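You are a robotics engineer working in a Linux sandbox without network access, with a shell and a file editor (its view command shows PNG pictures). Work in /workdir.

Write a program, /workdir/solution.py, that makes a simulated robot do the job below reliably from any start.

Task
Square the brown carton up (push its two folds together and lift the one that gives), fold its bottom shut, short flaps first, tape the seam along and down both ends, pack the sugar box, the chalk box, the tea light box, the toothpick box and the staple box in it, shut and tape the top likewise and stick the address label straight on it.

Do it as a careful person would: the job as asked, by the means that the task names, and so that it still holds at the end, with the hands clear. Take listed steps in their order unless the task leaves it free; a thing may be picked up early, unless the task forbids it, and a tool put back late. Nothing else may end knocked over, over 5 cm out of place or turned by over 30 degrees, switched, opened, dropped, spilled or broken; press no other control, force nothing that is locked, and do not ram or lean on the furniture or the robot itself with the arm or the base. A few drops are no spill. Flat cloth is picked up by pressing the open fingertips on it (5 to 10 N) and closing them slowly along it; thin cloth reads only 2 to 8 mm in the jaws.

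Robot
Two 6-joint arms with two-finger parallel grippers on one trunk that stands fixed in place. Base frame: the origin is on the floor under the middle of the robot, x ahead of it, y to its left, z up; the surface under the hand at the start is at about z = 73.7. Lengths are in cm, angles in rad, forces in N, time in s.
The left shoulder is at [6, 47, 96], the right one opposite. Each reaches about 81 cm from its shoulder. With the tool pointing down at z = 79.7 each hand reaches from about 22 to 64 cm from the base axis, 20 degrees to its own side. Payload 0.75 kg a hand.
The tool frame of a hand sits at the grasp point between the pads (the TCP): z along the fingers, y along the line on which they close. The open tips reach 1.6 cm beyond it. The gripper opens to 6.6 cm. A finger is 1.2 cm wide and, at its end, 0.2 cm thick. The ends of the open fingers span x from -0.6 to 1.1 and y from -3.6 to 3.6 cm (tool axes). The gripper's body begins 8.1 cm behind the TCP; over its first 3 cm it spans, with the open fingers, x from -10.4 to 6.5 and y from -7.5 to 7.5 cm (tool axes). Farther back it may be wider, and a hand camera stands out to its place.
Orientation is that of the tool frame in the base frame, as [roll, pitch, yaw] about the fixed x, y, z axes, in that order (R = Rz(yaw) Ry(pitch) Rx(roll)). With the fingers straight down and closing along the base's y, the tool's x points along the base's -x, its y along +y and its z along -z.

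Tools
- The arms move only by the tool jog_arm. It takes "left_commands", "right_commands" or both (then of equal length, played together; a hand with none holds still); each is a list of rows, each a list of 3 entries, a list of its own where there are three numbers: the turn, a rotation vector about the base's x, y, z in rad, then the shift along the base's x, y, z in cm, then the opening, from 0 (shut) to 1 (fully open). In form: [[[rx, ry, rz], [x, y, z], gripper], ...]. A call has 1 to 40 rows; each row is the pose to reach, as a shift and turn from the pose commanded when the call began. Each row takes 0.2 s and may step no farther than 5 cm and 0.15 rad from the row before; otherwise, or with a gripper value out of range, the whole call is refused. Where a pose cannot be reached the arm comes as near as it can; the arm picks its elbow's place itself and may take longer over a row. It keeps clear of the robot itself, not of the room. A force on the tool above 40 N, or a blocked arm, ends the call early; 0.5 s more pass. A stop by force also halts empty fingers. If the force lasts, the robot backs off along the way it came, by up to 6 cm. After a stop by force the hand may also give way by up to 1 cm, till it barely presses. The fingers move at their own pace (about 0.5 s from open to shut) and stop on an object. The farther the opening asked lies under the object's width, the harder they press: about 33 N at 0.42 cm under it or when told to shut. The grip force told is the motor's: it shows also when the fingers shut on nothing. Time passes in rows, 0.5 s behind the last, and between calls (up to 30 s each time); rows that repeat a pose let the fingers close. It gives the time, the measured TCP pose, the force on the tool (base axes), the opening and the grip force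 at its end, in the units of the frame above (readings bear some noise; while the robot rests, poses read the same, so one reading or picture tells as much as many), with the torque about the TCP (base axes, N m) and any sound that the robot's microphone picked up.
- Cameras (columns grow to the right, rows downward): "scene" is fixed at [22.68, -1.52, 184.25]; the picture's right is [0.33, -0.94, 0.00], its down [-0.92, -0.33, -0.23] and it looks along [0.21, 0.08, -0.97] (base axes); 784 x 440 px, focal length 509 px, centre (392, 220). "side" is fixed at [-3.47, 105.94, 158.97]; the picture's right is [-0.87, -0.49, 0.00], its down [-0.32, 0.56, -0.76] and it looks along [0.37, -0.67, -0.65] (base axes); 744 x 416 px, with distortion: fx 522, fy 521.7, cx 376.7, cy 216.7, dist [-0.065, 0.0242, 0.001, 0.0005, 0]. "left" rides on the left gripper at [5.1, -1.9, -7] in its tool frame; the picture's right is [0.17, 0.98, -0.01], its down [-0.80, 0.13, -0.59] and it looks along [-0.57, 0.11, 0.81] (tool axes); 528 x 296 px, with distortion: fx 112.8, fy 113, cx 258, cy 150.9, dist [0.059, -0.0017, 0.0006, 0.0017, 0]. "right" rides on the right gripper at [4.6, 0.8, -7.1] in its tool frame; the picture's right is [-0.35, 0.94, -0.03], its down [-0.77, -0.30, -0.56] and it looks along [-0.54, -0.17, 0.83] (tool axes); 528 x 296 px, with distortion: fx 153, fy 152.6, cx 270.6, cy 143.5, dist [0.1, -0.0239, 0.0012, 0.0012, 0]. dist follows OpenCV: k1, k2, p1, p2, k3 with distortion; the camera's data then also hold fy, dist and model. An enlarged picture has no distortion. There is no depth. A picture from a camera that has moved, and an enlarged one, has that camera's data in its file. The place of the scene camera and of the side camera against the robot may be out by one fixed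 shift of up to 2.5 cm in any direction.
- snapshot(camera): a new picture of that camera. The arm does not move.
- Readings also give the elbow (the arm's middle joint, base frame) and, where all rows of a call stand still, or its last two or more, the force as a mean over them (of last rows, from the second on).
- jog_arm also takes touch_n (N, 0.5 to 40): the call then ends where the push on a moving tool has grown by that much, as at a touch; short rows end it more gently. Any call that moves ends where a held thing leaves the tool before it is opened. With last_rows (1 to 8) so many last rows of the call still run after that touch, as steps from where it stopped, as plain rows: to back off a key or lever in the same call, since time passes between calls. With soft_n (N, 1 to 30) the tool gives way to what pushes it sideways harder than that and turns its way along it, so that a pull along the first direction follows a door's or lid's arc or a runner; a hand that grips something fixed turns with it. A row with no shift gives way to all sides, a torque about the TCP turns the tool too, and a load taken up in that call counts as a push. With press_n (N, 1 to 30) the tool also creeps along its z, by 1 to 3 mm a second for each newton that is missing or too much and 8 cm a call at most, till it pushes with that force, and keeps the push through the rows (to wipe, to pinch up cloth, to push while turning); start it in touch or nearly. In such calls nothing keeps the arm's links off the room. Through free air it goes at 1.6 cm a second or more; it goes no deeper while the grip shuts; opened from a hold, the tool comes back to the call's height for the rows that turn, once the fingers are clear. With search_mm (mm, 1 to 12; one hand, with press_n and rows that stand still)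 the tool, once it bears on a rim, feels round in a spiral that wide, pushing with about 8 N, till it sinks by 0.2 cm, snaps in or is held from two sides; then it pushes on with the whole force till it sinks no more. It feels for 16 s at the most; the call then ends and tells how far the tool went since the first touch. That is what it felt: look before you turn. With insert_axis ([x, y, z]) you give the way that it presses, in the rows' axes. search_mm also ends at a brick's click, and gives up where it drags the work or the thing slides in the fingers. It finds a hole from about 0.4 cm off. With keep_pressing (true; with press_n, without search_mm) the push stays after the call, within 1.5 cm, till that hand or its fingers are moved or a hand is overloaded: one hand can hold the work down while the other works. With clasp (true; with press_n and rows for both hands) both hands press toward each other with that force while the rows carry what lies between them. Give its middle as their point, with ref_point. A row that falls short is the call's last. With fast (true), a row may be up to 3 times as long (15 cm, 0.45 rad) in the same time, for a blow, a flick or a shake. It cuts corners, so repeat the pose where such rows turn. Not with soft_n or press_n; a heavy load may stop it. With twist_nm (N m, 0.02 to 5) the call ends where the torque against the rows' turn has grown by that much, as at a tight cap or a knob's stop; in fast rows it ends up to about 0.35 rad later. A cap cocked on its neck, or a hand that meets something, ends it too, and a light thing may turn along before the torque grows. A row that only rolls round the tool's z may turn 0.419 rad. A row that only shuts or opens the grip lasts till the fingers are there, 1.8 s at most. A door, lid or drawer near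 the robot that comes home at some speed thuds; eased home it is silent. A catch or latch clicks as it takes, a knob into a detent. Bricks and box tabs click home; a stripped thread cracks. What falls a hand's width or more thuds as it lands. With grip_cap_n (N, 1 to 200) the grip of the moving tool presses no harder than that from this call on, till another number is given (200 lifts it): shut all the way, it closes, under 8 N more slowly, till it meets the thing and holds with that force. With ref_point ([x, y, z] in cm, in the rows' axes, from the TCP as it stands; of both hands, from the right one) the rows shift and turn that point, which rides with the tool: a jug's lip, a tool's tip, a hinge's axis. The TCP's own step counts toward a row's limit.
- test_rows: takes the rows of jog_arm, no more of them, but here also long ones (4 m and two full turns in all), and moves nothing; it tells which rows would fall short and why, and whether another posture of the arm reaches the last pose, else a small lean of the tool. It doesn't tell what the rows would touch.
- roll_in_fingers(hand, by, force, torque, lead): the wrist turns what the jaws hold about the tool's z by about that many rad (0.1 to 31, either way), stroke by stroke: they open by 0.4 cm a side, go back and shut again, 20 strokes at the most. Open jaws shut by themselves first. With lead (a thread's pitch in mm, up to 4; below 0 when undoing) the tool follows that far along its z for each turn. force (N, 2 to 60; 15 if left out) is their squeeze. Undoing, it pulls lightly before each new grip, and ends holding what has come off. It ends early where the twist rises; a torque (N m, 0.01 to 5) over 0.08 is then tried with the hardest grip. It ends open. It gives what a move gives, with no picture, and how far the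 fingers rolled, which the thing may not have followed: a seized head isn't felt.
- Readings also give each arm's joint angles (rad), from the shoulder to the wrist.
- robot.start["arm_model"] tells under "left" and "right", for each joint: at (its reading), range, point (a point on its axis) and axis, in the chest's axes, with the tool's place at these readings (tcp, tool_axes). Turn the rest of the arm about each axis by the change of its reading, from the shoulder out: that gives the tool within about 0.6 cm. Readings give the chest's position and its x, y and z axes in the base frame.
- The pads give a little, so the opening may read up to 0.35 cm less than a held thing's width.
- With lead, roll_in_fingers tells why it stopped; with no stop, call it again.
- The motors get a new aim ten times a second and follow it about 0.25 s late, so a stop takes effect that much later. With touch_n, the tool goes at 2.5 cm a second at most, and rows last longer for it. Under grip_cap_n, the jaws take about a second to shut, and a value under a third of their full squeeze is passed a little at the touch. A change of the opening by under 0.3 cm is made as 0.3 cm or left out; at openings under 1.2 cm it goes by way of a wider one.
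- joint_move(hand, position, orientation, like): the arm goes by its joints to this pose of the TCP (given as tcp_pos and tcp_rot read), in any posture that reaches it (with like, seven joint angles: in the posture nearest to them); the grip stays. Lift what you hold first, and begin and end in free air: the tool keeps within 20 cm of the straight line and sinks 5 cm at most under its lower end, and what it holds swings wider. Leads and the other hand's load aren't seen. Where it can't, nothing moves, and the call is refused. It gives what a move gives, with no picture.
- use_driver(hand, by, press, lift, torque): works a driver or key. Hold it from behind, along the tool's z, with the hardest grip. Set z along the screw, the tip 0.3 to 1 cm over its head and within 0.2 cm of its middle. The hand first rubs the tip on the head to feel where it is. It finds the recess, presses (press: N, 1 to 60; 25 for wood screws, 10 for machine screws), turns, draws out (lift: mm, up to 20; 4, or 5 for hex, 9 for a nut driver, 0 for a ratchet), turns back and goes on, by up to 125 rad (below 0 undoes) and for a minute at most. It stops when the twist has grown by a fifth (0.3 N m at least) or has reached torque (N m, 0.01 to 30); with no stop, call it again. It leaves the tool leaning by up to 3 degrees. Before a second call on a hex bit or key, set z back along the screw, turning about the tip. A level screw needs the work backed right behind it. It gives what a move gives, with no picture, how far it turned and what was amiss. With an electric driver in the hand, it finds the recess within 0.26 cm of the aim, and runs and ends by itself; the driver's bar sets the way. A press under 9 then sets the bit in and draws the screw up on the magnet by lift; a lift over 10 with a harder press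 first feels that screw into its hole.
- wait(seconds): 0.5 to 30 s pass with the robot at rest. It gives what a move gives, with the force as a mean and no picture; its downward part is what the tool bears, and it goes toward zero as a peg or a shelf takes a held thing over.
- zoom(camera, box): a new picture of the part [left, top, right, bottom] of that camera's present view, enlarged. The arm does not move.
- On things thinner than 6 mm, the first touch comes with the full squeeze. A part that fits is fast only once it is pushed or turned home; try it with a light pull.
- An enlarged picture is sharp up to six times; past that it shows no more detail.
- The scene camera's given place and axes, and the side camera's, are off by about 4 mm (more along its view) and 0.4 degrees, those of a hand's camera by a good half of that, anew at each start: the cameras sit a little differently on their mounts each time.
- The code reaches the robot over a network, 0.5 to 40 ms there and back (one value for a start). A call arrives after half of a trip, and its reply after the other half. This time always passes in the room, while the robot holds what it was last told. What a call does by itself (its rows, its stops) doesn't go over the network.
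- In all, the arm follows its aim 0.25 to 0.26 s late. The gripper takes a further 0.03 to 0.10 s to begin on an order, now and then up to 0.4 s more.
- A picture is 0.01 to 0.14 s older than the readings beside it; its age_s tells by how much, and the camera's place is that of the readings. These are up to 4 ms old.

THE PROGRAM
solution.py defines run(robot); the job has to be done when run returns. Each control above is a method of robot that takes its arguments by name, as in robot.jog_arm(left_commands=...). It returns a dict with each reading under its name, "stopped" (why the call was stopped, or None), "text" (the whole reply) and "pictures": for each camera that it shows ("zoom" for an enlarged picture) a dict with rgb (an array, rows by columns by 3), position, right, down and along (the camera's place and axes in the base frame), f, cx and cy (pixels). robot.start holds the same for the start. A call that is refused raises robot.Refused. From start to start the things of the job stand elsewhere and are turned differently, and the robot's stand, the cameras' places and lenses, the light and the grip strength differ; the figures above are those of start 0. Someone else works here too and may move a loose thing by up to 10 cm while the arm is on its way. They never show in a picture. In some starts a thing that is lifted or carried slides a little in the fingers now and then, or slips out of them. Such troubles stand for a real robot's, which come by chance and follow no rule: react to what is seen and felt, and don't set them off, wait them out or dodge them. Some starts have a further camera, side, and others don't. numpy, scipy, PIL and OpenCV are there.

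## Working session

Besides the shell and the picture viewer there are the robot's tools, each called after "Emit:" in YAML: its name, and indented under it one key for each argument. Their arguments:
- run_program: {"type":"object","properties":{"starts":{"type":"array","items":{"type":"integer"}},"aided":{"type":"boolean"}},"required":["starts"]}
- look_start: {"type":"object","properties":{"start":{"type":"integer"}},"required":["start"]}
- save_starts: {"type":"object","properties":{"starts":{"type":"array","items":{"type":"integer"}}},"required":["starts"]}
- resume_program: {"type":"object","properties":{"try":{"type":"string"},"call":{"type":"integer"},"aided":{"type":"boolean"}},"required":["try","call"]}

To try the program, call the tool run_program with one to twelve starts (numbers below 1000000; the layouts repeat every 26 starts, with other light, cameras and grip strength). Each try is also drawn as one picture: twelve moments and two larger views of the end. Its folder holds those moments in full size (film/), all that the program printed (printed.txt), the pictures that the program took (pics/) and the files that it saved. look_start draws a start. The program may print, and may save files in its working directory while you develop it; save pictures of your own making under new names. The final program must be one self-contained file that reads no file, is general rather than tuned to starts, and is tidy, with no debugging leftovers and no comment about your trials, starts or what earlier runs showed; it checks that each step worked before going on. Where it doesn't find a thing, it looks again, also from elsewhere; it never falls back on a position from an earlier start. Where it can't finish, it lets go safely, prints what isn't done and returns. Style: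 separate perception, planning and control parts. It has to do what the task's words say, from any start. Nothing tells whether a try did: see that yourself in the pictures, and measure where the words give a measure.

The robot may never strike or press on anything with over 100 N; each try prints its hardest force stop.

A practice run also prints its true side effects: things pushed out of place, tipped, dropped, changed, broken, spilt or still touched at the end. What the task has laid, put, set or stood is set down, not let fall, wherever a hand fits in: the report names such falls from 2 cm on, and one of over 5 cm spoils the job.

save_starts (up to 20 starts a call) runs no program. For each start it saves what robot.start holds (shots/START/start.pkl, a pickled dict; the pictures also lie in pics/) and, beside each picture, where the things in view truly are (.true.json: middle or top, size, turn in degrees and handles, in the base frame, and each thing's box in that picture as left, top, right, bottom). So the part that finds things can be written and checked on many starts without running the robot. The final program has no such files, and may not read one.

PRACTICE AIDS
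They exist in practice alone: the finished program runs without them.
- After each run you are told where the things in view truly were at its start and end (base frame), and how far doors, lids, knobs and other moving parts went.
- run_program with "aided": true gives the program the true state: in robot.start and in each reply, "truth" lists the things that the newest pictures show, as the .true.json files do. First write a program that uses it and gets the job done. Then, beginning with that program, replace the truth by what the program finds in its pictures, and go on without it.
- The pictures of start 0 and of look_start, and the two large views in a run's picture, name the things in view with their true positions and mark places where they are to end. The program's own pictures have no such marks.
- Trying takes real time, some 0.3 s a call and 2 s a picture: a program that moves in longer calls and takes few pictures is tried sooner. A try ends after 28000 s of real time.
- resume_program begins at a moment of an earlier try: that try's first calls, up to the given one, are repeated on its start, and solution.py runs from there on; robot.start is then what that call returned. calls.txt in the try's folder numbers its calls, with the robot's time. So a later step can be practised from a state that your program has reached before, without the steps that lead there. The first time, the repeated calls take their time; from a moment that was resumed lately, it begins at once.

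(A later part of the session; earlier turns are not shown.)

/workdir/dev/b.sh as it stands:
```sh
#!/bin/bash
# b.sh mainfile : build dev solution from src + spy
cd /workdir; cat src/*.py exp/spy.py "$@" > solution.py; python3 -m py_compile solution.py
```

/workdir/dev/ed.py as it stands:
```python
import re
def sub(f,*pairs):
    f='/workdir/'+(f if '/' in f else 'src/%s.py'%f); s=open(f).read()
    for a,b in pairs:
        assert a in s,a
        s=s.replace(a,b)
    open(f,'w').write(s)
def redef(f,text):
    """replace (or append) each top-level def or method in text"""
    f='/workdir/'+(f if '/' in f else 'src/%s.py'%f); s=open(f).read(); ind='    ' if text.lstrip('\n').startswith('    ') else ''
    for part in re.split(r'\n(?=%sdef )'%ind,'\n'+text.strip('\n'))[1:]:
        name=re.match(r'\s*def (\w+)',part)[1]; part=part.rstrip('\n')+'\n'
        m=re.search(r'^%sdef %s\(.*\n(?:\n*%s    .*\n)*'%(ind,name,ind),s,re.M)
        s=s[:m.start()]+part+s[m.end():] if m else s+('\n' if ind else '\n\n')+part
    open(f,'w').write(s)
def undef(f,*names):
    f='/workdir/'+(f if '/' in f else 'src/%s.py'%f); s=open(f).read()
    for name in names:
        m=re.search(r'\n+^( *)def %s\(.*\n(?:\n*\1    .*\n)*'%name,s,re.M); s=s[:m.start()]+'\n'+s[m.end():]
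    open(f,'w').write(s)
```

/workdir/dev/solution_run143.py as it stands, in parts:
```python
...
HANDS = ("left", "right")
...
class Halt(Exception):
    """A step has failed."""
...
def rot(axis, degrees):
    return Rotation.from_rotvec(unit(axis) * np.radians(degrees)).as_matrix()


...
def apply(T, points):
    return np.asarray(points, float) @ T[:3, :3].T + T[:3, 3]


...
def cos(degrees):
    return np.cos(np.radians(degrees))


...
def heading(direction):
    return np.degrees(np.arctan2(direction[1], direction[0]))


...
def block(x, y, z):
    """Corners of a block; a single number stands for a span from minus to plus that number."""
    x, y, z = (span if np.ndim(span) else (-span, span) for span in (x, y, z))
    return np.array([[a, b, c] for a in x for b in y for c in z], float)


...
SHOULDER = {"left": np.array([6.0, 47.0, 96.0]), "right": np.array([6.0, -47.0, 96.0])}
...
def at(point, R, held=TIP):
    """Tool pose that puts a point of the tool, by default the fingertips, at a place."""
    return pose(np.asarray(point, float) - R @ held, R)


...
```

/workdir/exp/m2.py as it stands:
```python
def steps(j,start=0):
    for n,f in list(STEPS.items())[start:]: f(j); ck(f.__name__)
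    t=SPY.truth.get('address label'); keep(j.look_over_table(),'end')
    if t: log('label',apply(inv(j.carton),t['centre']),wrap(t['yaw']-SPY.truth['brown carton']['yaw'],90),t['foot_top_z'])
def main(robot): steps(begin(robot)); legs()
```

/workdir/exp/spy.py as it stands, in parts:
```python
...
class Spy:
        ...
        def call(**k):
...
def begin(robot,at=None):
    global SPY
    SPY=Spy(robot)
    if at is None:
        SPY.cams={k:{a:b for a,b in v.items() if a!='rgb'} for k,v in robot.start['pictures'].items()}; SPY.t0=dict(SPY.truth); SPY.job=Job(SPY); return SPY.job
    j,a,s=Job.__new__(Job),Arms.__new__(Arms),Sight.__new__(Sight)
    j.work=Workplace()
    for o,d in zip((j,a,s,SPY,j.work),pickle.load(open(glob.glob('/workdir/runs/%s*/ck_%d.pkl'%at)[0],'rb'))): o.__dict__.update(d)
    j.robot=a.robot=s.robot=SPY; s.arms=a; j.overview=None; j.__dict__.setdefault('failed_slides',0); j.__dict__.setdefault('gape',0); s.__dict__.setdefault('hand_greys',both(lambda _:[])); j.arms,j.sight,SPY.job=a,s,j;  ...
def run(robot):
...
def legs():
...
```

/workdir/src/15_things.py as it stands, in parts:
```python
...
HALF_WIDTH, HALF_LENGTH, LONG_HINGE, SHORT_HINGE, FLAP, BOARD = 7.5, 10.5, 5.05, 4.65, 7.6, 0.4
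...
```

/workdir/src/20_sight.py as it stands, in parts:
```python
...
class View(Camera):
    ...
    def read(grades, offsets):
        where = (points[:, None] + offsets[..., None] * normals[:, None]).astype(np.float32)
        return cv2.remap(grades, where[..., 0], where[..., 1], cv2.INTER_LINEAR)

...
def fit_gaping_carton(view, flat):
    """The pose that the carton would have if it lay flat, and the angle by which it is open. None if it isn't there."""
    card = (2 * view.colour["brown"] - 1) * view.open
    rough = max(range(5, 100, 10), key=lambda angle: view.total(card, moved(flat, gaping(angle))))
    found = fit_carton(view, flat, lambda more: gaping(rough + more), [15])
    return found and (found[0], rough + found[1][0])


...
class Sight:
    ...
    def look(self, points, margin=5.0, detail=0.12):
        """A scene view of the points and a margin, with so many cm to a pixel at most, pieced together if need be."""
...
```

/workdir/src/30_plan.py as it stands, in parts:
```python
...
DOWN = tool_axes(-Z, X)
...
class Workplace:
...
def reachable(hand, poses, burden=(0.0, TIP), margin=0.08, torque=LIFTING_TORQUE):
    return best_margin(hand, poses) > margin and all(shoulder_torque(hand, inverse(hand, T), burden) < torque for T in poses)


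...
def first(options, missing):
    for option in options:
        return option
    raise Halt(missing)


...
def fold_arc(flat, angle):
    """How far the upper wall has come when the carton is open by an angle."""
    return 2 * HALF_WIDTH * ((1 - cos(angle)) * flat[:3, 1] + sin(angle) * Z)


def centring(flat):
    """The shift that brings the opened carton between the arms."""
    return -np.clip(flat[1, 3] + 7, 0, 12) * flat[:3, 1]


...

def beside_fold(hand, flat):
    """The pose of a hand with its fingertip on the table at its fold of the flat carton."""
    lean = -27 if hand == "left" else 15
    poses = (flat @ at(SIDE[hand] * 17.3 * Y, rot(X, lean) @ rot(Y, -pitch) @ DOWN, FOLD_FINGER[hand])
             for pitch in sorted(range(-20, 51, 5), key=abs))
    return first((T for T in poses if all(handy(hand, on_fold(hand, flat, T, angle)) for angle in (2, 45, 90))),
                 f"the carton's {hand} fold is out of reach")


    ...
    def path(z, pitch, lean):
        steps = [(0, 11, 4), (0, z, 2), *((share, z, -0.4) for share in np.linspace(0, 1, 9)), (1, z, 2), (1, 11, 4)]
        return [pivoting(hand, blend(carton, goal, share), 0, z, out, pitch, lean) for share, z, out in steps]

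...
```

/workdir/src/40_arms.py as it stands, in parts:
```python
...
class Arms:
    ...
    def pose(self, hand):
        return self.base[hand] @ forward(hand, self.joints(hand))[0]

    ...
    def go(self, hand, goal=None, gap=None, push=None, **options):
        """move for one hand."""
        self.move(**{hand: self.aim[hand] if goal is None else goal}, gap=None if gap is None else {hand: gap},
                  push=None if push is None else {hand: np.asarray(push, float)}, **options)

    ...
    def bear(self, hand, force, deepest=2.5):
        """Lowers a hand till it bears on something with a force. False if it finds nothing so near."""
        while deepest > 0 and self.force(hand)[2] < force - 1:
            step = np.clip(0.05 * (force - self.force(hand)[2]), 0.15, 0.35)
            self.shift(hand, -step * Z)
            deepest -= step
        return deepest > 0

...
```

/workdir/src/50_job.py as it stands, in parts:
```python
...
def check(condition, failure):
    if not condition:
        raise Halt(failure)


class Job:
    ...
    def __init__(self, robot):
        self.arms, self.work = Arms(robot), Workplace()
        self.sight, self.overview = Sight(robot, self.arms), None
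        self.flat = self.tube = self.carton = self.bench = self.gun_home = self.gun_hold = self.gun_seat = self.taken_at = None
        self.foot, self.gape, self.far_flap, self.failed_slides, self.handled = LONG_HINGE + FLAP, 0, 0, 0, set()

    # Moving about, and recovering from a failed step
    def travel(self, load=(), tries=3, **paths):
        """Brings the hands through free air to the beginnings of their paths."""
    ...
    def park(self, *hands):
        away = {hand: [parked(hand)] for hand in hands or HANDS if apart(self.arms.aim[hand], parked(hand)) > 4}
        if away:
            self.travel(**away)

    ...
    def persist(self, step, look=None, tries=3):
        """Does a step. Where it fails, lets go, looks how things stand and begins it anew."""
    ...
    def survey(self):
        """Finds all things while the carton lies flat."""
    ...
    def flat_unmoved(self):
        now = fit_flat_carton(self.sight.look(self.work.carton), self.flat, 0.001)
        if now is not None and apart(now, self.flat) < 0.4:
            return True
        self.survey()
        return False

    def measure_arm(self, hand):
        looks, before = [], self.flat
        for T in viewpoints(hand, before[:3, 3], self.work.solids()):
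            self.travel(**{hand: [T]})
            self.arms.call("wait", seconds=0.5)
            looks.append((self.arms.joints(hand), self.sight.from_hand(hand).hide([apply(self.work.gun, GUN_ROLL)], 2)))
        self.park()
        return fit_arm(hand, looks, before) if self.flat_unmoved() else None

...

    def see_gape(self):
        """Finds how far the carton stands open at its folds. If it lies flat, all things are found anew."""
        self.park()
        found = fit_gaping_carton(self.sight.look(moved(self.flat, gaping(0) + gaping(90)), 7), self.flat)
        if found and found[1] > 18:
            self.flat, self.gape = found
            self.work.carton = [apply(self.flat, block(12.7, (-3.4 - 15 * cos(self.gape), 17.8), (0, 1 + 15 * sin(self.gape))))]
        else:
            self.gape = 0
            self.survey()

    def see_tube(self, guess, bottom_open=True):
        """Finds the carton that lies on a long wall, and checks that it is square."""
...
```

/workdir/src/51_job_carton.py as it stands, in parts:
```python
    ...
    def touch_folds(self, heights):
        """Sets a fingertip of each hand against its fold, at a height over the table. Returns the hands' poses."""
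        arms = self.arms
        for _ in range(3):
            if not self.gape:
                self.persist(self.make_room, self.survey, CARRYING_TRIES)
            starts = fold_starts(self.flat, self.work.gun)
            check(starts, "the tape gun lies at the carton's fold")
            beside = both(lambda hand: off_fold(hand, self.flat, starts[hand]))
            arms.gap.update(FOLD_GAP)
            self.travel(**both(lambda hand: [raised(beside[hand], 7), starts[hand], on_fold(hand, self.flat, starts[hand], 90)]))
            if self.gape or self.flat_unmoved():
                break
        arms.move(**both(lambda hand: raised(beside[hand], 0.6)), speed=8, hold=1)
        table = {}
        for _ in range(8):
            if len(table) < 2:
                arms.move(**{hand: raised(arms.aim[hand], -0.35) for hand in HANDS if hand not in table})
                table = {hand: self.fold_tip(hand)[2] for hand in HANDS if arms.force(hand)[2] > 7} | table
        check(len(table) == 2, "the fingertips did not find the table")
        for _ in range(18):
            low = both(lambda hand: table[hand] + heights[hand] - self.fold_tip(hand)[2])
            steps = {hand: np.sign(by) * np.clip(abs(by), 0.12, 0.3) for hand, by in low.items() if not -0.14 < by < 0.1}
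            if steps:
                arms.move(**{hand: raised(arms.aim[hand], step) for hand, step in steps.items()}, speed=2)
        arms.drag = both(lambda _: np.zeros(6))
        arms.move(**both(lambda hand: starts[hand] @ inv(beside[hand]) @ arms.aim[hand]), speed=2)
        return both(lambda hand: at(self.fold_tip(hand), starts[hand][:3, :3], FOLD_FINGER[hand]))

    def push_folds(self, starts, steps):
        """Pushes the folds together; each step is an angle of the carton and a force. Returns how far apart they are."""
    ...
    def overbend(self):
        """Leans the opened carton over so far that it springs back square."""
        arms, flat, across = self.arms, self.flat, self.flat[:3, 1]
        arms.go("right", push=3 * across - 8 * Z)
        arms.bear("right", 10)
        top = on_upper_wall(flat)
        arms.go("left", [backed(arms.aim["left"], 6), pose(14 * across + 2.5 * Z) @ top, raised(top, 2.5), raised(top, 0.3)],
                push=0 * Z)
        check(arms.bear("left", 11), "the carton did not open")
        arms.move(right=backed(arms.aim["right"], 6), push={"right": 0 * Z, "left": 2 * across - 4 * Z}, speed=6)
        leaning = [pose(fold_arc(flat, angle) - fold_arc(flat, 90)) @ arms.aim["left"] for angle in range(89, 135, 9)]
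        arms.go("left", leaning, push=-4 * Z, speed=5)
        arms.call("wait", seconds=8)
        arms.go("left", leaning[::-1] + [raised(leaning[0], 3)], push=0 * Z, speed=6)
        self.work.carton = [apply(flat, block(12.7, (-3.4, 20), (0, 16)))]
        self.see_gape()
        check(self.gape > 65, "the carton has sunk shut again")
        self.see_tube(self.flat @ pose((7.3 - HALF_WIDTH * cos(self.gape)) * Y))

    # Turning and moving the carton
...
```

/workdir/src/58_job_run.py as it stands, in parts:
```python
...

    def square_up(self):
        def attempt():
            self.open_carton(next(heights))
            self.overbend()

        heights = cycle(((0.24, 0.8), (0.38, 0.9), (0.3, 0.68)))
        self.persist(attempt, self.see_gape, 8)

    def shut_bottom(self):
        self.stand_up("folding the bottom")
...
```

Emit:
resume_program:
  try: "153_start1061"
  call: 244
  aided: true

```text
start 1061: the program ran to its end; ended at 993 s after 365 calls; force stops 1, the hardest at 40 N; side effects: none; picture: runs/154_start1061/film.png
truly, at the start (base frame, cm): sugar box middle [49.1, 11.1, 74.9], turned 82.0 degrees; brown carton inside top [45.0, -10.9, 81.0], turned -111.0 degrees; chalk box middle [58.6, 3.4, 74.2], turned -129.0 degrees; tea light box middle [44.2, 25.7, 74.8], turned 10.0 degrees; toothpick box middle [32.6, -6.5, 74.8], turned 31.0 degrees; staple box middle [53.4, 20.5, 74.4], turned -2.0 degrees; address label middle [36.5, -62.9, 80.6], turned -123.0 degrees; brown carton back bottom flap middle [35.4, -23.3, 74.2], turned to 0.0 degrees (shut 90.0, open 0.0); brown carton right bottom flap middle [34.7, -26.2, 73.6], turned to -0.0 degrees (shut 90.0, open 0.0); brown carton front bottom flap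 middle [40.8, -9.3, 73.3], turned to 0.0 degrees (shut 90.0, open 0.0); brown carton left bottom flap middle [42.3, -6.6, 73.9], turned to 0.0 degrees (shut 90.0, open 0.0); brown carton back wall middle [43.7, -26.5, 74.2], turned to 178.0 degrees (shut 90.0, open 0.0); brown carton right wall middle [42.6, -29.3, 73.6], turned to 2.0 degrees (shut 90.0, open 0.0); brown carton left wall middle [50.2, -9.7, 73.9], turned to 2.0 degrees (shut 90.0, open 0.0); brown carton back top flap middle [51.9, -29.7, 74.2], turned to 0.0 degrees (shut 90.0, open 0.0); brown carton front top flap middle [57.4, -15.7, 73.3], turned to 0.0 degrees (shut 90.0, open 0.0)
truly, at the end (base frame, cm): sugar box middle [53.6, 32.5, 74.9], turned 133.0 degrees; brown carton inside top [41.2, 4.6, 81.0], turned -80.0 degrees; chalk box middle [47.7, 42.8, 74.2], turned 174.0 degrees; tea light box middle [41.4, 24.9, 74.8], turned 57.0 degrees; toothpick box middle [37.7, 34.9, 74.8], turned -112.0 degrees; staple box middle [63.1, 35.0, 74.4], turned -13.0 degrees; address label middle [36.5, -62.9, 80.6], turned -123.0 degrees; brown carton back wall middle [48.1, -9.3, 75.5], turned to 173.0 degrees (shut 90.0, open 0.0); brown carton right wall middle [48.6, -12.4, 74.2], turned to 7.0 degrees (shut 90.0, open 0.0); brown carton left wall middle [45.1, 8.4, 74.6], turned to 7.0 degrees (shut 90.0, open 0.0); brown carton back top flap middle [56.9, -7.8, 75.5], turned to 0.1 degrees (shut 90.0, open 0.0); brown carton back bottom flap middle [39.4, -10.8, 75.5], turned to 0.1 degrees (shut 90.0, open 0.0); brown carton right top flap middle [57.0, -10.9, 74.2], turned to -0.1 degrees (shut 90.0, open 0.0); brown carton right bottom flap middle [40.3, -13.8, 74.2], turned to -0.1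 degrees (shut 90.0, open 0.0); brown carton front bottom flap middle [36.9, 3.9, 73.3], turned to 0.2 degrees (shut 90.0, open 0.0); brown carton front top flap middle [54.4, 6.8, 73.3], turned to 0.3 degrees (shut 90.0, open 0.0)
truly, parts that move: brown carton back bottom flap turns from 90 (shut) to 0 (open) degrees: 0 at the start, 0 to 0.1 on the way, 0.1 at the end; brown carton right bottom flap turns from 90 (shut) to 0 (open) degrees: -0 at the start, -0.1 to -0 on the way, -0.1 at the end; brown carton front bottom flap turns from 90 (shut) to 0 (open) degrees: 0 at the start, 0 to 0.2 on the way, 0.2 at the end; brown carton left bottom flap turns from 90 (shut) to 0 (open) degrees: 0 at the start, 0 to 0 on the way, 0 at the end; brown carton back wall turns from 90 (shut) to 0 (open) degrees: 178 at the start, 84.5 to 178 on the way, 173 at the end; brown carton right wall turns from 90 (shut) to 0 (open) degrees: 2 at the start, 2 to 95.5 on the way, 7 at the end; brown carton left wall turns from 90 (shut) to 0 (open) degrees: 2 at the start, 2 to 95.5 on the way, 7 at the end; brown carton back top flap turns from 90 (shut) to 0 (open) degrees: 0 at the start, 0 to 0.1 on the way, 0.1 at the end
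```

```bash
cd /workdir && head -90 runs/154_start1061/log.txt | cut -c1-210 | sed 's/  */ /g;s/ o 0.0//;s/ o 6.6//' | awk '!/^#/ || NR>8'
```

```text
gape 46.1
#251 r [ 46.9 -35.4 75.1] e [-0.1 -0.2 0. ] F [ 4 0 -3] | lw14 C[48.8 -7.2 73.3] -100 0
#252 r [ 47. -35.3 75.1] e [-0. -0.2 0.2] F [2 0 0] | lw14 C[48.8 -7.1 73.3] -99 0
#253 r [ 47.1 -35.3 75.1] e [ 0.1 -0.1 0.4] F [ 1 -1 1] o 6.5 | lw14 C[48.8 -7.1 73.3] -99 0
#254 r [ 47. -35.2 74.8] e [-0. -0. 0.2] F [-1 0 3] | lw13 C[48.9 -6.9 73.3] -100 0
#255 r [ 46.8 -35.2 74.8] e [-0.2 -0.1 -0.1] F [ 2 1 -1] | lw13 C[48.9 -6.9 73.3] -100 0
#256 r [ 46.6 -35.3 74.7] e [-0.4 -0.1 -0.3] F [ 2 0 -4] | lw13 C[48.9 -6.9 73.3] -100 0
#257 r [ 46.5 -35.3 75. ] e [-0.5 -0.1 -0.2] F [ 1 0 -3] | lw13 C[48.9 -6.9 73.3] -100 0
#258 l [48.7 -0.5 74.8] e [1.7 1.2 0.5] F [0 5 5] r [ 46.6 -35.1 75. ] e [ 0.2 -1.7 -0.2] F [ 0 -7 -2] o 6.5 | lw11 C[48.9 -6.9 73.3] -99 0
#259 l [48.5 -0.7 75. ] e [-0.2 -0.2 0.2] F [-8 6 2] r [ 46.4 -34.8 77.7] e [-0.2 -0.1 0. ] F [ 3 0 -3] | lw13 C[48.8 -6.7 73.3] -100 0
#260 l [48.6 -0.7 75.1] e [-0.1 -0.2 0.3] F [-7 7 2] r [ 46.7 -34. 80.2] e [0. 0. 0.1] F [ 0 0 -5] | lw13 C[48.8 -6.7 73.3] -100 0
#261 l [48.6 -0.7 75.1] e [-0.1 -0.2 0.3] F [-8 6 3] r [ 46.8 -33.2 82.1] e [-0.1 -0. 0.1] F [ 0 0 -3] | lw13 C[48.8 -6.7 73.3] -100 0
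w 36.3
#262 l [47.4 -1.8 75.5] e [-1.3 -1.4 0.5] F [ 9 -7 -4] r [ 46.6 -30.4 84.4] e [-0.5 1.3 0.1] F [ 1 1 -2] | lw9 C[48.6 -6.7 73.3] -99 0
#263 l [47.7 -1.7 75.8] e [-1. -1.2 0.7] F [ 7 -6 -4] r [ 47.1 -28. 87.3] e [-0.4 1. -0. ] F [ 1 -1 -3] | lw9 C[48.6 -6.7 73.3] -99 0
#264 l [47.8 -1.6 75.8] e [-0.9 -1.1 0.7] F [ 8 -6 -4] r [ 47.6 -24.4 89.5] e [-0.6 0.8 -0.1] F [ 1 0 -2] | lw9 C[48.6 -6.7 73.3] -99 0
#265 l [48.1 -1.3 75.7] e [-0.6 -0.8 0.6] F [ 3 -3 -1] r [ 48.6 -20. 90.6] e [-0.4 0.6 0.2] F [-5 -2 0] | lw9 C[48.6 -6.7 73.3] -99 0
#266 r [ 48.6 -20.1 90.3] e [-0.4 0.6 -0.1] F [-3 -1 0] | lw9 C[48.6 -6.7 73.3] -99 0
#267 r [ 48.4 -20.1 89.9] e [-0.5 0.6 -0.1] F [1 1 2] | lw9 C[48.6 -6.7 73.3] -99 0
#268 r [ 48.5 -20.1 89.6] e [-0.5 0.6 -0.1] F [1 0 2] | lw9 C[48.6 -6.7 73.3] -99 0
#269 r [ 48.4 -20.1 89.2] e [-0.6 0.5 -0.1] F [0 0 2] | lw9 C[48.6 -6.7 73.3] -99 0
#270 r [ 48.3 -20.1 88.6] e [-0.7 0.6 -0.3] F [0 0 2] | lw9 C[48.6 -6.7 73.3] -99 0
#271 r [ 48.4 -20. 88.4] e [-0.6 0.6 -0.2] F [0 1 2] | lw9 C[48.6 -6.7 73.3] -99 0
#272 r [ 48.4 -20. 88.1] e [-0.5 0.6 -0.1] F [1 0 1] | lw9 C[48.6 -6.7 73.3] -99 0
#273 r [ 48.4 -20.1 87.8] e [-0.5 0.6 -0.1] F [1 1 2] | lw9 C[48.6 -6.7 73.3] -99 0
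#274 r [ 48.4 -20.1 87.4] e [-0.5 0.6 -0.2] F [0 0 2] | lw9 C[48.6 -6.7 73.3] -99 0
#275 l [ 48.1 -11.2 89.2] e [-0.5 -0.1 -0.1] F [-3 4 2] | lw9 C[48.6 -6.7 73.3] -99 0
#276 l [ 48.2 -11.3 89.1] e [-0.4 -0.2 0.1] F [ 1 -2 2] | lw9 C[48.6 -6.7 73.3] -99 0
#277 l [ 48.2 -11.3 88.8] e [-0.4 -0.2 0.1] F [ 1 -2 2] | lw9 C[48.6 -6.7 73.3] -99 0
#278 l [ 48.2 -11.3 88.4] e [-0.4 -0.3 0.2] F [ 1 -1 3] | lw9 C[48.6 -6.7 73.3] -99 0
#279 l [ 48.1 -11.3 88. ] e [-0.4 -0.2 0.1] F [ 1 -3 2] | lw9 C[48.6 -6.7 73.3] -99 0
#280 l [ 48.2 -11.3 87.6] e [-0.4 -0.2 0. ] F [0 0 2] | lw9 C[48.6 -6.7 73.3] -99 0
#281 l [ 48.2 -11.3 87.2] e [-0.4 -0.2 0. ] F [ 1 -2 2] | lw9 C[48.6 -6.7 73.3] -99 0
#282 l [ 48.1 -11.2 86.7] e [-0.5 -0.2 -0.1] F [ 2 -2 2] | lw9 C[48.6 -6.7 73.3] -99 0
#283 l [ 48.2 -11.3 86.6] e [-0.4 -0.2 0.1] F [1 0 2] | lw9 C[48.6 -6.7 73.3] -99 0
Trying again: the carton did not open.
#284 l [ 48. -11.3 86.5] e [-0.2 -0. -0.1] F [-4 4 0] r [ 48.1 -20.2 87.1] e [-0.3 -0.1 -0.2] F [-4 -2 1] | lw9 C[48.6 -6.7 73.3] -99 0
#285 l [46.5 -8.5 92.4] e [-0. -0.1 0.1] F [ 1 0 -3] | lw9 C[48.6 -6.7 73.3] -99 0
#286 r [ 48.1 -20.2 87. ] e [-0.3 -0.1 -0.3] F [-3 -1 1] | lw9 C[48.6 -6.7 73.3] -99 0
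#287 r [ 48. -22.7 93.7] e [-0. -0.1 0.1] F [ 1 0 -2] | lw9 C[48.6 -6.7 73.3] -99 0
#288 l [ 11.9 76.9 105.8] e [ 1.9 0.9 -0.2] F [1 5 2] r [ 9.9 -76. 106. ] e [-0.1 0. -0. ] F [ 0 -4 1] | C[48.6 -6.7 73.3] -99 0
#289 l [ 9.9 75.9 106.1] e [-0.1 -0.1 0.1] F [1 5 1] r [ 9.9 -76. 106. ] e [-0.1 0. -0. ] F [ 1 -4 2] | C[48.6 -6.7 73.3] -99 0
 fit#290 [-0.2 5.5] 2 [-35] | 
#291 l [48.1 5. 80.3] e [-0.5 -0.2 0.1] F [-6 4 1] r [ 45.2 -29.4 81.1] e [-0. -0.1 0.1] F [0 0 2] | lw9
#292 l [48.2 5.1 73.7] e [-0.4 -0.1 -0.1] F [-2 2 1] r [ 45.2 -29.4 74.7] e [-0. -0.1 0. ] F [-1 0 2] | lw8
#293 l [48.3 5.1 73.5] e [-0.4 -0.2 0.1] F [-6 4 3] r [ 45.2 -29.4 74.3] e [-0.1 -0.1 0. ] F [-2 -1 2] | lw8
#294 l [48.4 5.1 73.4] e [-0.3 -0.2 0.2] F [-4 3 2] r [ 45.2 -29.4 74.2] e [-0. -0.1 0.3] F [-4 -3 9] | lw8
#295 l [48.5 5. 73.2] e [-0.1 -0.2 0.4] F [-8 6 6] | lw8
#296 l [48.7 4.9 73.2] e [-0. -0.3 0.8] F [-7 7 9] | lw8
#297 l [48.8 4.8 73.3] e [ 0.1 -0.4 0.6] F [-4 3 2] r [ 45.2 -29.5 74.2] e [-0.1 -0.2 -0.1] F [ 1 -1 3] o 6.5 | lw8
#298 l [48.7 4.9 73.2] e [ 0.1 -0.4 0.2] F [ 7 -6 -4] r [ 45.3 -29.4 74.7] e [ 0. -0.1 0.1] F [ 4 1 -3] | lw8
#299 l [48.8 4.9 73.7] e [ 0.1 -0.3 0.3] F [ 8 -6 -4] r [ 45.3 -29.4 74.9] e [ 0.1 -0.1 0. ] F [ 5 2 -4] | lw8
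#300 r [ 45.3 -29.4 75.2] e [ 0. -0.1 0.1] F [ 4 2 -4] | lw8
#301 l [47.8 4.2 73.5] e [0.6 0.4 0.2] F [ 7 -2 1] r [ 44.5 -27.9 75.2] e [ 0.1 -0.3 0.1] F [ 0 -1 -2] | lw8
#302 l [47.7 4.3 73.5] e [-0.1 0. -0. ] F [-4 4 0] r [ 44.6 -27.6 77.9] e [ 0. -0. 0.1] F [ 1 0 -4] | lw17
#303 l [47.9 4. 74. ] e [ 0.1 -0.2 0.5] F [ 1 5 -1] r [ 44.6 -26.5 80.5] e [-0. 0.2 0.2] F [-1 -5 -4] | lw30
#304 l [47.8 3.9 74. ] e [-0. -0.4 0.5] F [-2 5 -2] r [ 44.8 -25.5 82.5] e [-0. 0.4 0.3] F [ 1 -3 -1] | lw39
w 33.6
#305 l [46.7 3.2 73.6] e [-1.1 -1. -0.1] F [ 8 -4 -4] r [ 44.6 -23.7 84.6] e [-0.4 0.7 0.1] F [ 1 0 -4] | lw51
#306 l [47.1 3.4 74. ] e [-0.7 -0.8 0.3] F [ 8 -5 -5] r [ 45.2 -21.1 87.7] e [-0.2 0.6 0.2] F [ 3 0 -2] | lw56
#307 l [47.4 3.8 74.2] e [-0.4 -0.4 0.4] F [ 3 1 -2] r [ 45.8 -17.6 90.3] e [-0.1 0.3 0.5] F [-4 -4 1] | lw58
#308 l [48.8 5.4 74. ] e [1. 1.2 0.2] F [3 6 0] r [ 47.4 -14.6 90.9] e [ 0.9 -1.3 0.4] F [ -5 -10 4] | lw64
#309 r [ 47.5 -14.5 90.9] e [ 0.9 -1.2 0.4] F [ 1 -6 8] | lw64
#310 r [ 47.4 -14.4 90.8] e [ 0.8 -1.1 0.4] F [ 2 -6 8] | lw64
#311 r [ 47.4 -14.4 90.7] e [ 0.9 -1.1 0.5] F [ 0 -7 9] | lw65
#312 r [ 47.3 -14.4 90.6] e [ 0.8 -1.1 0.5] F [ 0 -7 10] | lw65
#313 l [46.8 8.4 73.5] e [ -2.3 13.9 -15.8] F [-5 3 1] | lw59
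 !313 stopped in row 4 (left hand): the force on the tool passed its limit at 40 N (the readings
#314 | lw58
Trying again: stopped in row 4 (left hand): the force on the tool passed its limit at 40 N (the readings are from after the stop).
#315 l [46.7 8.5 73.4] e [-0.1 0. -0.1] F [ 3 -1 -1] r [ 46.3 -13.4 89.8] e [ 0.2 -0.2 -0. ] F [3 1 0] | lw56
#316 l [47.5 11.6 79.2] e [-0.1 -0. -0. ] F [ 6 -4 -4] | lw42
#317 r [ 46.3 -13.4 89.8] e [ 0.2 -0.2 -0. ] F [4 2 0] | lw42
#318 r [ 46.1 -15.9 96.8] e [ 0.2 -0.2 0.7] F [ 1 0 -4] | lw22
#319 l [ 10. 76.1 105.9] e [-0. 0.1 -0.1] F [0 4 2] r [ 10.2 -76. 106.7] e [ 0.2 -0. 0.7] F [ 1 -6 2] | 
#321 l [49.7 6.9 80.1] e [-0.1 -0.1 -0.1] F [-7 4 1] r [ 46.8 -27.4 81.9] e [0.5 0.1 0.9] F [0 0 2] | lw22
#322 l [49.8 6.9 74.1] e [ 0. -0.1 0.3] F [-6 5 7] r [ 46.8 -27.4 75.5] e [0.4 0.1 0.8] F [2 1 1] | lw2
#323 l [49.8 6.8 74.1] e [ 0. -0.2 0.6] F [-6 6 9] r [ 46.8 -27.4 75.1] e [0.4 0. 0.8] F [1 0 2] | lw2
#324 r [ 46.7 -27.5 74.7] e [0.4 0. 0.7] F [1 1 2] | lw2
#325 r [ 46.7 -27.5 74.4] e [0.3 0. 0.8] F [ 0 -1 2] | lw2
#326 r [ 46.7 -27.5 74.3] e [ 0.4 -0. 1. ] F [-4 -1 9] | lw2
#327 l [49.9 6.8 74.1] e [ 0.2 -0.2 0.3] F [ 3 -2 4] r [ 46.5 -27.5 74.2] e [ 0.1 -0.1 0.6] F [0 1 0] | lw2
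#328 l [49.8 6.9 74.2] e [ 0. -0.1 0.1] F [ 8 -5 -1] r [ 46.6 -27.6 74.6] e [ 0.2 -0.1 0.7] F [ 4 1 -4] | lw2
```

```bash
cd /workdir && grep -v '^#' runs/154_start1061/log.txt | cut -c1-150; head -8 runs/154_start1061/log.txt | cut -c1-210 | sed 's/  */ /g;s/ o 0.0//;s/ o 6.6//' ; awk '/^#3[3-9][0-9] /' runs/154_start1061/log.txt | cut -c1-210 | sed 's/  */ /g;s/ o 0.0//;s/ o 6.6//' | head -40
```

```text
gape 46.1
w 36.3
Trying again: the carton did not open.
  fit#290 [-0.2  5.5] 2 [-35]  | 
w 33.6
  !313 stopped in row 4 (left hand): the force on the tool passed its limit at 40 N (the readings
Trying again: stopped in row 4 (left hand): the force on the tool passed its limit at 40 N (the readings are from after the stop).
w 33.8
Trying again: the carton did not open.
  fit#361 [-1.8  6.6] 2 [-49]  | 
MOVED#372 brown carton [48.6 -6.7 73.3] [48.9  1.8 73.3]
w 35.3
w 33.4
  !429 stopped in row 5 (left hand): the arm was blocked (hand on something outside); the command
Trying again: stopped in row 5 (left hand): the arm was blocked (hand on something outside).
w 34.1
Trying again: the carton did not open.
w 34.0
Trying again: the carton did not open.
w 34.0
Trying again: the carton did not open.
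w 34.3
FAIL [('steps', 2888), ('square_up', 2635), ('persist', 1757), ('attempt', 2632), ('overbend', 2045), ('check', 1682)] <run_path>.Halt: the carton did
gape 46.1
#244 l [48. -0.7 80.4] e [-0.6 -0.4 0.2] F [-6 6 2] r [ 47. -35. 81.3] e [-0. 0.2 0.2] F [1 0 2] | lw41 C[48.3 -9.9 73.3] -100 0
#245 l [48.6 -1. 75.2] e [ 0. -0.6 1.4] F [-6 7 14] r [ 47. -36.4 74.5] e [ 0. -1.3 -0.2] F [ 0 -6 2] o 6.5 | lw19 C[48.6 -8.2 73.5] -99 1
#246 l [48.8 -0.9 74.8] e [ 0.2 -0.6 1.3] F [-6 6 10] r [ 47.1 -36.6 74.2] e [ 0.1 -1.4 -0.1] F [-1 -5 1] o 6.5 | lw6 C[48.8 -7.8 74.3] -99 6
#247 r [ 47.1 -36.4 74.2] e [ 0.1 -1.3 0.2] F [-4 -6 12] o 6.5 | lw2 C[48.9 -7.7 74.6] -99 7
#248 l [48.8 -0.7 74.6] e [ 0.2 -0.4 0.8] F [-2 2 6] r [ 47. -36.4 74.1] e [-0. -1.2 -0.1] F [ 1 -3 -2] o 6.5 | lw2 C[48.9 -7.6 74.6] -99 7
#249 l [48.8 -0.6 74.7] e [ 0.2 -0.3 0.6] F [ 7 -5 2] r [ 47. -36.1 74.6] e [ 0. -0.9 0. ] F [ 5 -2 -4] o 6.5 | lw2 C[48.9 -7.4 74.7] -99 8
#250 l [48.9 -0.4 75.1] e [ 0.3 -0.1 0.7] F [ 6 -2 0] r [ 47. -35.9 74.7] e [-0. -0.7 -0.1] F [ 4 -2 -5] o 6.5 | lw12 C[48.8 -7.4 74.1] -99 4
#330 l [48.4 5.7 74.4] e [0.1 0.2 0.2] F [-2 1 0] r [ 46. -25.9 75. ] e [ 0.5 -0.1 0.8] F [ 1 0 -2] | lw4
#331 l [48.3 5.7 74.4] e [-0.1 0.1 -0. ] F [ 2 -1 -1] r [ 46.3 -25.5 78.3] e [0.3 0. 0.7] F [ 0 -1 -3] | lw4
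#332 l [48.3 5.7 74.4] e [-0.1 0.1 -0. ] F [ 2 -1 -2] r [ 46.4 -24.8 80.8] e [ 0.3 -0.1 0.8] F [ 0 0 -4] | lw4
#333 l [48.3 5.7 74.4] e [-0.1 0.1 -0. ] F [ 2 -1 -3] r [ 46.5 -24. 82.7] e [ 0.3 -0.2 0.7] F [ 0 1 -3] | lw4
#334 l [47.4 4.4 75.1] e [-1.1 -1.3 0.6] F [ 7 -7 -3] r [ 46. -21.4 85.1] e [-0.3 1.1 0.8] F [ 0 0 -3] | lw7
#335 l [47.7 4.5 75.2] e [-0.8 -1.2 0.6] F [ 6 -5 -4] r [ 46.3 -18.9 88. ] e [-0.3 0.8 0.8] F [ 1 0 -3] | lw7
#336 l [47.5 4.4 75.5] e [-0.9 -1.2 0.8] F [ 3 -2 -1] r [ 46.6 -15.2 90.6] e [-0.3 0.7 1.1] F [-4 -3 0] | lw7
#337 l [47.8 4.8 75.5] e [-0.6 -0.8 0.9] F [-4 2 1] r [ 47.1 -10.9 91. ] e [-0.3 0.4 0.7] F [-6 -3 1] | lw7
#338 r [ 47. -10.9 90.8] e [-0.3 0.4 0.5] F [-1 0 1] | lw7
#339 r [ 47. -10.9 90.3] e [-0.3 0.4 0.3] F [-1 -1 2] | lw7
#340 r [ 47. -10.9 89.9] e [-0.3 0.4 0.4] F [1 0 2] | lw7
#341 r [ 47. -10.8 89.6] e [-0.3 0.4 0.3] F [ 1 -1 2] | lw7
#342 r [ 47. -10.9 89.2] e [-0.3 0.4 0.3] F [0 0 2] | lw7
#343 r [ 46.9 -10.9 88.9] e [-0.4 0.3 0.4] F [1 0 2] | lw7
#344 r [ 47. -10.9 88.6] e [-0.3 0.4 0.4] F [1 0 1] | lw7
#345 r [ 47. -10.9 88.2] e [-0.3 0.3 0.3] F [1 1 2] | lw7
#346 r [ 47. -11. 87.8] e [-0.3 0.3 0.3] F [0 1 2] | lw7
#347 l [50.2 -4. 89.5] e [-0.4 -0.2 0.2] F [1 0 2] | lw7
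#348 l [50.4 -3.9 89.2] e [-0.2 -0.2 0.2] F [ 1 -1 2] | lw7
#349 l [50.3 -3.9 88.6] e [-0.3 -0.2 -0. ] F [ 2 -1 3] | lw7
#350 l [50.4 -3.9 88.4] e [-0.3 -0.2 0.1] F [ 2 -2 3] | lw7
#351 l [50.4 -3.9 87.9] e [-0.2 -0.2 -0. ] F [ 2 -2 2] | lw7
#352 l [50.3 -3.8 87.3] e [-0.4 -0.1 -0.3] F [-1 0 1] | lw7
#353 l [50.3 -3.8 87.2] e [-0.3 -0.1 -0. ] F [ 1 -2 2] | lw7
#354 l [50.3 -3.9 87. ] e [-0.3 -0.2 0.2] F [ 2 -2 2] | lw7
#355 l [50.3 -3.9 86.6] e [-0.3 -0.2 0.1] F [ 2 -1 2] | lw7
#356 l [50.1 -3.8 86.2] e [-0.2 0.1 -0.3] F [0 0 0] r [ 47. -10.9 88.1] e [ 0. -0. 0.3] F [ 6 4 -1] | lw7
#357 l [49.7 -0.9 97.8] e [-0.1 0.1 0.2] F [-1 0 -3] | lw7
#358 r [ 47. -10.9 88.1] e [ 0. -0. 0.3] F [ 6 4 -1] | lw7
#359 r [ 47. -13.6 94.8] e [ 0.3 -0.2 0.7] F [ 2 0 -4] | lw7
#360 l [ 10. 76. 106.1] e [-0. 0. 0.1] F [2 5 1] r [ 10.3 -76.3 106.6] e [ 0.3 -0.3 0.6] F [ 0 -4 2] | 
#370 l [ 37.9 45. 102.4] e [ 0.1 -0. -0. ] F [0 0 3] | 
#372 l [ 10. 76. 106.] e [-0. -0. 0.] F [ 1 1 -3] | C[48.9 1.8 73.3] -94 0
#373 l [44. 26.1 80.7] e [-0. -0.2 0.2] F [-2 1 1] | lw7 C[48.9 1.8 73.3] -94 0
#374 l [44. 26.3 80.5] e [ 0. -0. -0.] F [-4 3 1] | lw7 C[48.9 1.8 73.3] -94 0
#376 l [43.8 26.2 75.4] e [-0.1 0.2 0. ] F [1 0 2] | lw7 C[48.9 1.8 73.3] -94 0
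#377 l [43.7 26.2 74.5] e [-0.1 0.2 -0. ] F [ 1 -1 2] | lw7 C[48.9 1.8 73.3] -94 0
#379 l [43.6 26.1 74.4] e [-0.2 0.1 -0.1] F [0 0 4] o 4.1 | lw7 C[48.9 1.8 73.3] -94 0
#380 l [43.8 26.1 78.8] e [-0.1 0.1 -0.2] F [ 0 0 -4] o 4.1 | lw7 C[48.9 1.8 73.3] -94 0
#381 l [40.9 25. 79.1] e [-0.1 0. 0. ] F [0 1 0] o 4.1 | lw7 C[48.9 1.8 73.3] -94 0
```

```bash
cd /workdir && cat > /tmp/e.py <<'E'
exec(open('/workdir/dev/ed.py').read())
sub('50_job',('''        self.foot, self.gape, self.far_flap, self.failed_slides, self.handled = LONG_HINGE + FLAP, 0, 0, 0, set()
''','''        self.foot, self.far_flap, self.failed_slides, self.handled = LONG_HINGE + FLAP, 0, 0, set()
'''))
redef('50_job','''
    def see_gape(self):
        """Finds the carton that has been opened at its folds, and returns the angle by which it stands open."""
        self.work.carton = [apply(self.flat, block(12.7, 17.8, (0, 16)))]
        self.park()
        found = fit_gaping_carton(self.sight.look(self.work.carton, 9), self.flat)
        check(found, "the carton does not lie where it was opened")
        self.flat, angle = found
        return angle
''')
sub('51_job_carton',('''            if not self.gape:
                self.persist(self.make_room''','''            self.persist(self.make_room'''),
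('''            check(starts, "the tape gun lies at the carton's fold")
''',''),('if self.gape or self.flat_unmoved()','if self.flat_unmoved()'),
('''        self.work.carton = [apply(flat, block(12.7, (-3.4, 20), (0, 16)))]
        self.see_gape()
        check(self.gape > 65, "the carton has sunk shut again")
        self.see_tube(self.flat @ pose((7.3 - HALF_WIDTH * cos(self.gape)) * Y))
''','''        angle = self.see_gape()
        check(angle > 65, "the carton has sunk shut again")
        self.see_tube(self.flat @ pose((7.3 - HALF_WIDTH * cos(angle)) * Y))

    def flatten(self):
        """Presses the carton, which may stand part open, flat till it stays so."""
        angle = self.see_gape()
        arms, (hand, path) = self.arms, flattening(self.flat, angle)
        arms.gap[hand] = 0.0
        self.travel(**{hand: path})
        arms.go(hand, path[1:-1], push=-5 * Z, speed=5)
        arms.bear(hand, 9, 1.2)
        for _ in range(2):
            arms.call("wait", seconds=30)
        arms.go(hand, path[-1], push=0 * Z)
        self.survey()
'''))
redef('51_job_carton','''
    def start_opening(self, heights):
        """Pushes the folds together, touched at these heights over the table, till one gives. Returns the poses that began it."""
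        starts = self.touch_folds(dict(zip(HANDS, heights)))
        width = self.push_folds(starts, [(2, 5)])
        check(width > 35.3, "a fingertip went over its fold")
        narrower = width - self.push_folds(starts, [(5, 20), (12, 18), (22, 14), (30, 6)])
        if not 0.5 < narrower < 2.4:
            self.push_folds(starts, [(5, 4)])
            raise Halt("the fold did not give")
        return starts

    def open_carton(self, starts):
        """Lifts the fold that has given till the walls stand square."""
        self.push_folds(starts, [(40, 5), (55, 4), (72, 4), (90, 3)])
        self.flat = pose(centring(self.flat)) @ self.flat
''')
redef('58_job_run','''
    def square_up(self):
        def attempt():
            self.open_carton(self.persist(lambda: self.start_opening(next(heights)), self.survey, 5))
            self.overbend()

        heights = cycle(((0.24, 0.8), (0.38, 0.9), (0.3, 0.68)))
        self.persist(attempt, self.flatten)
''')
sub('30_plan',('''def beside_fold(''','''def flattening(flat, angle):
    """The nearer hand, and its path to the upper wall of the carton that is open by an angle, down with that and up again."""
    hand = min(HANDS, key=lambda hand: np.linalg.norm(flat[:3, 3] - SHOULDER[hand]))
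    outward = rot(Z, heading(flat[:3, 3] - SHOULDER[hand]))
    arc = [apply(flat, 1.2 * Z) + fold_arc(flat, share * angle) for share in np.linspace(1, 0, 7)]
    paths = ([at(spot, outward @ rot(Y, -pitch) @ DOWN) for spot in (arc[0] + 6 * Z, *arc, arc[-1] + 6 * Z)]
             for pitch in range(0, 51, 10))
    return hand, first((path for path in paths if reachable(hand, path)), "the opened carton is out of reach")


def beside_fold('''))
sub('exp/spy.py',(" j.__dict__.setdefault('gape',0);",""))
E
python3 /tmp/e.py; cat > exp/m3.py <<'E'
def main(robot):
    j=begin(robot,('153_start1061',242)); j.flatten(); steps(j,1); legs()
E
dev/b.sh exp/m2.py exp/m3.py; grep -n "def square_up" -A10 src/58_job_run.py
```

```text
20:    def square_up(self):
21-        def attempt():
22-            self.open_carton(self.persist(lambda: self.start_opening(next(heights)), self.survey, 5))
23-            self.overbend()
24-
25-        heights = cycle(((0.24, 0.8), (0.38, 0.9), (0.3, 0.68)))
26-        self.persist(attempt, self.flatten)
27-
28-    def shut_bottom(self):
29-        self.stand_up("folding the bottom")
30-        self.fold_flaps(0)
```

Emit:
resume_program:
  try: "153_start1061"
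  call: 244
  aided: true

```text
start 1061: the program ran to its end; ended at 1069 s after 243 calls; force stops 1, the hardest at 40 N; side effects: none; picture: runs/155_start1061/film.png
truly, at the start (base frame, cm): sugar box middle [49.1, 11.1, 74.9], turned 82.0 degrees; brown carton inside top [45.0, -10.9, 81.0], turned -111.0 degrees; chalk box middle [58.6, 3.4, 74.2], turned -129.0 degrees; tea light box middle [44.2, 25.7, 74.8], turned 10.0 degrees; toothpick box middle [32.6, -6.5, 74.8], turned 31.0 degrees; staple box middle [53.4, 20.5, 74.4], turned -2.0 degrees; address label middle [36.5, -62.9, 80.6], turned -123.0 degrees; brown carton back bottom flap middle [35.4, -23.3, 74.2], turned to 0.0 degrees (shut 90.0, open 0.0); brown carton right bottom flap middle [34.7, -26.2, 73.6], turned to -0.0 degrees (shut 90.0, open 0.0); brown carton front bottom flap middle [40.8, -9.3, 73.3], turned to 0.0 degrees (shut 90.0, open 0.0); brown carton left bottom flap middle [42.3, -6.6, 73.9], turned to 0.0 degrees (shut 90.0, open 0.0); brown carton back wall middle [43.7, -26.5, 74.2], turned to 178.0 degrees (shut 90.0, open 0.0); brown carton right wall middle [42.6, -29.3, 73.6], turned to 2.0 degrees (shut 90.0, open 0.0); brown carton left wall middle [50.2, -9.7, 73.9], turned to 2.0 degrees (shut 90.0, open 0.0); brown carton back top flap middle [51.9, -29.7, 74.2], turned to 0.0 degrees (shut 90.0, open 0.0); brown carton front top flap middle [57.4, -15.7, 73.3], turned to 0.0 degrees (shut 90.0, open 0.0)
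truly, at the end (base frame, cm): brown carton middle [46.1, 9.2, 73.7], turned -81.0 degrees; sugar box middle [53.6, 32.5, 74.9], turned 133.0 degrees; brown carton inside top [41.8, 8.3, 81.4], turned -81.0 degrees; chalk box middle [47.7, 42.8, 74.2], turned 174.0 degrees; tea light box middle [37.1, 24.3, 74.8], turned -97.0 degrees; toothpick box middle [37.7, 34.9, 74.8], turned -112.0 degrees; staple box middle [45.6, 28.7, 74.4], turned -26.0 degrees; address label middle [36.5, -62.9, 80.6], turned -123.0 degrees; brown carton left wall middle [45.5, 13.7, 78.8], turned to 38.3 degrees (shut 90.0, open 0.0); brown carton left top flap middle [53.9, 15.0, 78.7], turned to -0.2 degrees (shut 90.0, open 0.0); brown carton left bottom flap middle [37.1, 12.5, 78.9], turned to -0.2 degrees (shut 90.0, open 0.0); brown carton back wall middle [48.0, -2.7, 83.0], turned to 141.7 degrees (shut 90.0, open 0.0); brown carton back top flap middle [56.8, -1.4, 82.9], turned to -0.5 degrees (shut 90.0, open 0.0); brown carton front top flap middle [54.9, 10.5, 73.7], turned to 2.5 degrees (shut 90.0, open 0.0); brown carton right wall middle [48.7, -7.3, 77.9], turned to 38.3 degrees (shut 90.0, open 0.0); brown carton back bottom flap middle [39.3, -4.0, 83.1], turned to -0.1 degrees (shut 90.0, open 0.0)
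truly, parts that move: brown carton back bottom flap turns from 90 (shut) to 0 (open) degrees: 0 at the start, -0.1 to 0.1 on the way, -0.1 at the end; brown carton right bottom flap turns from 90 (shut) to 0 (open) degrees: -0 at the start, -0.1 to 0.5 on the way, 0.5 at the end; brown carton front bottom flap turns from 90 (shut) to 0 (open) degrees: 0 at the start, 0 to 0.1 on the way, 0 at the end; brown carton left bottom flap turns from 90 (shut) to 0 (open) degrees: 0 at the start, -0.2 to 0 on the way, -0.2 at the end; brown carton back wall turns from 90 (shut) to 0 (open) degrees: 178 at the start, 115.3 to 178 on the way, 141.7 at the end; brown carton right wall turns from 90 (shut) to 0 (open) degrees: 2 at the start, 2 to 64.7 on the way, 38.3 at the end; brown carton left wall turns from 90 (shut) to 0 (open) degrees: 2 at the start, 2 to 64.7 on the way, 38.3 at the end; brown carton back top flap turns from 90 (shut) to 0 (open) degrees: 0 at the start, -2.7 to 0 on the way, -0.5 at the end
```

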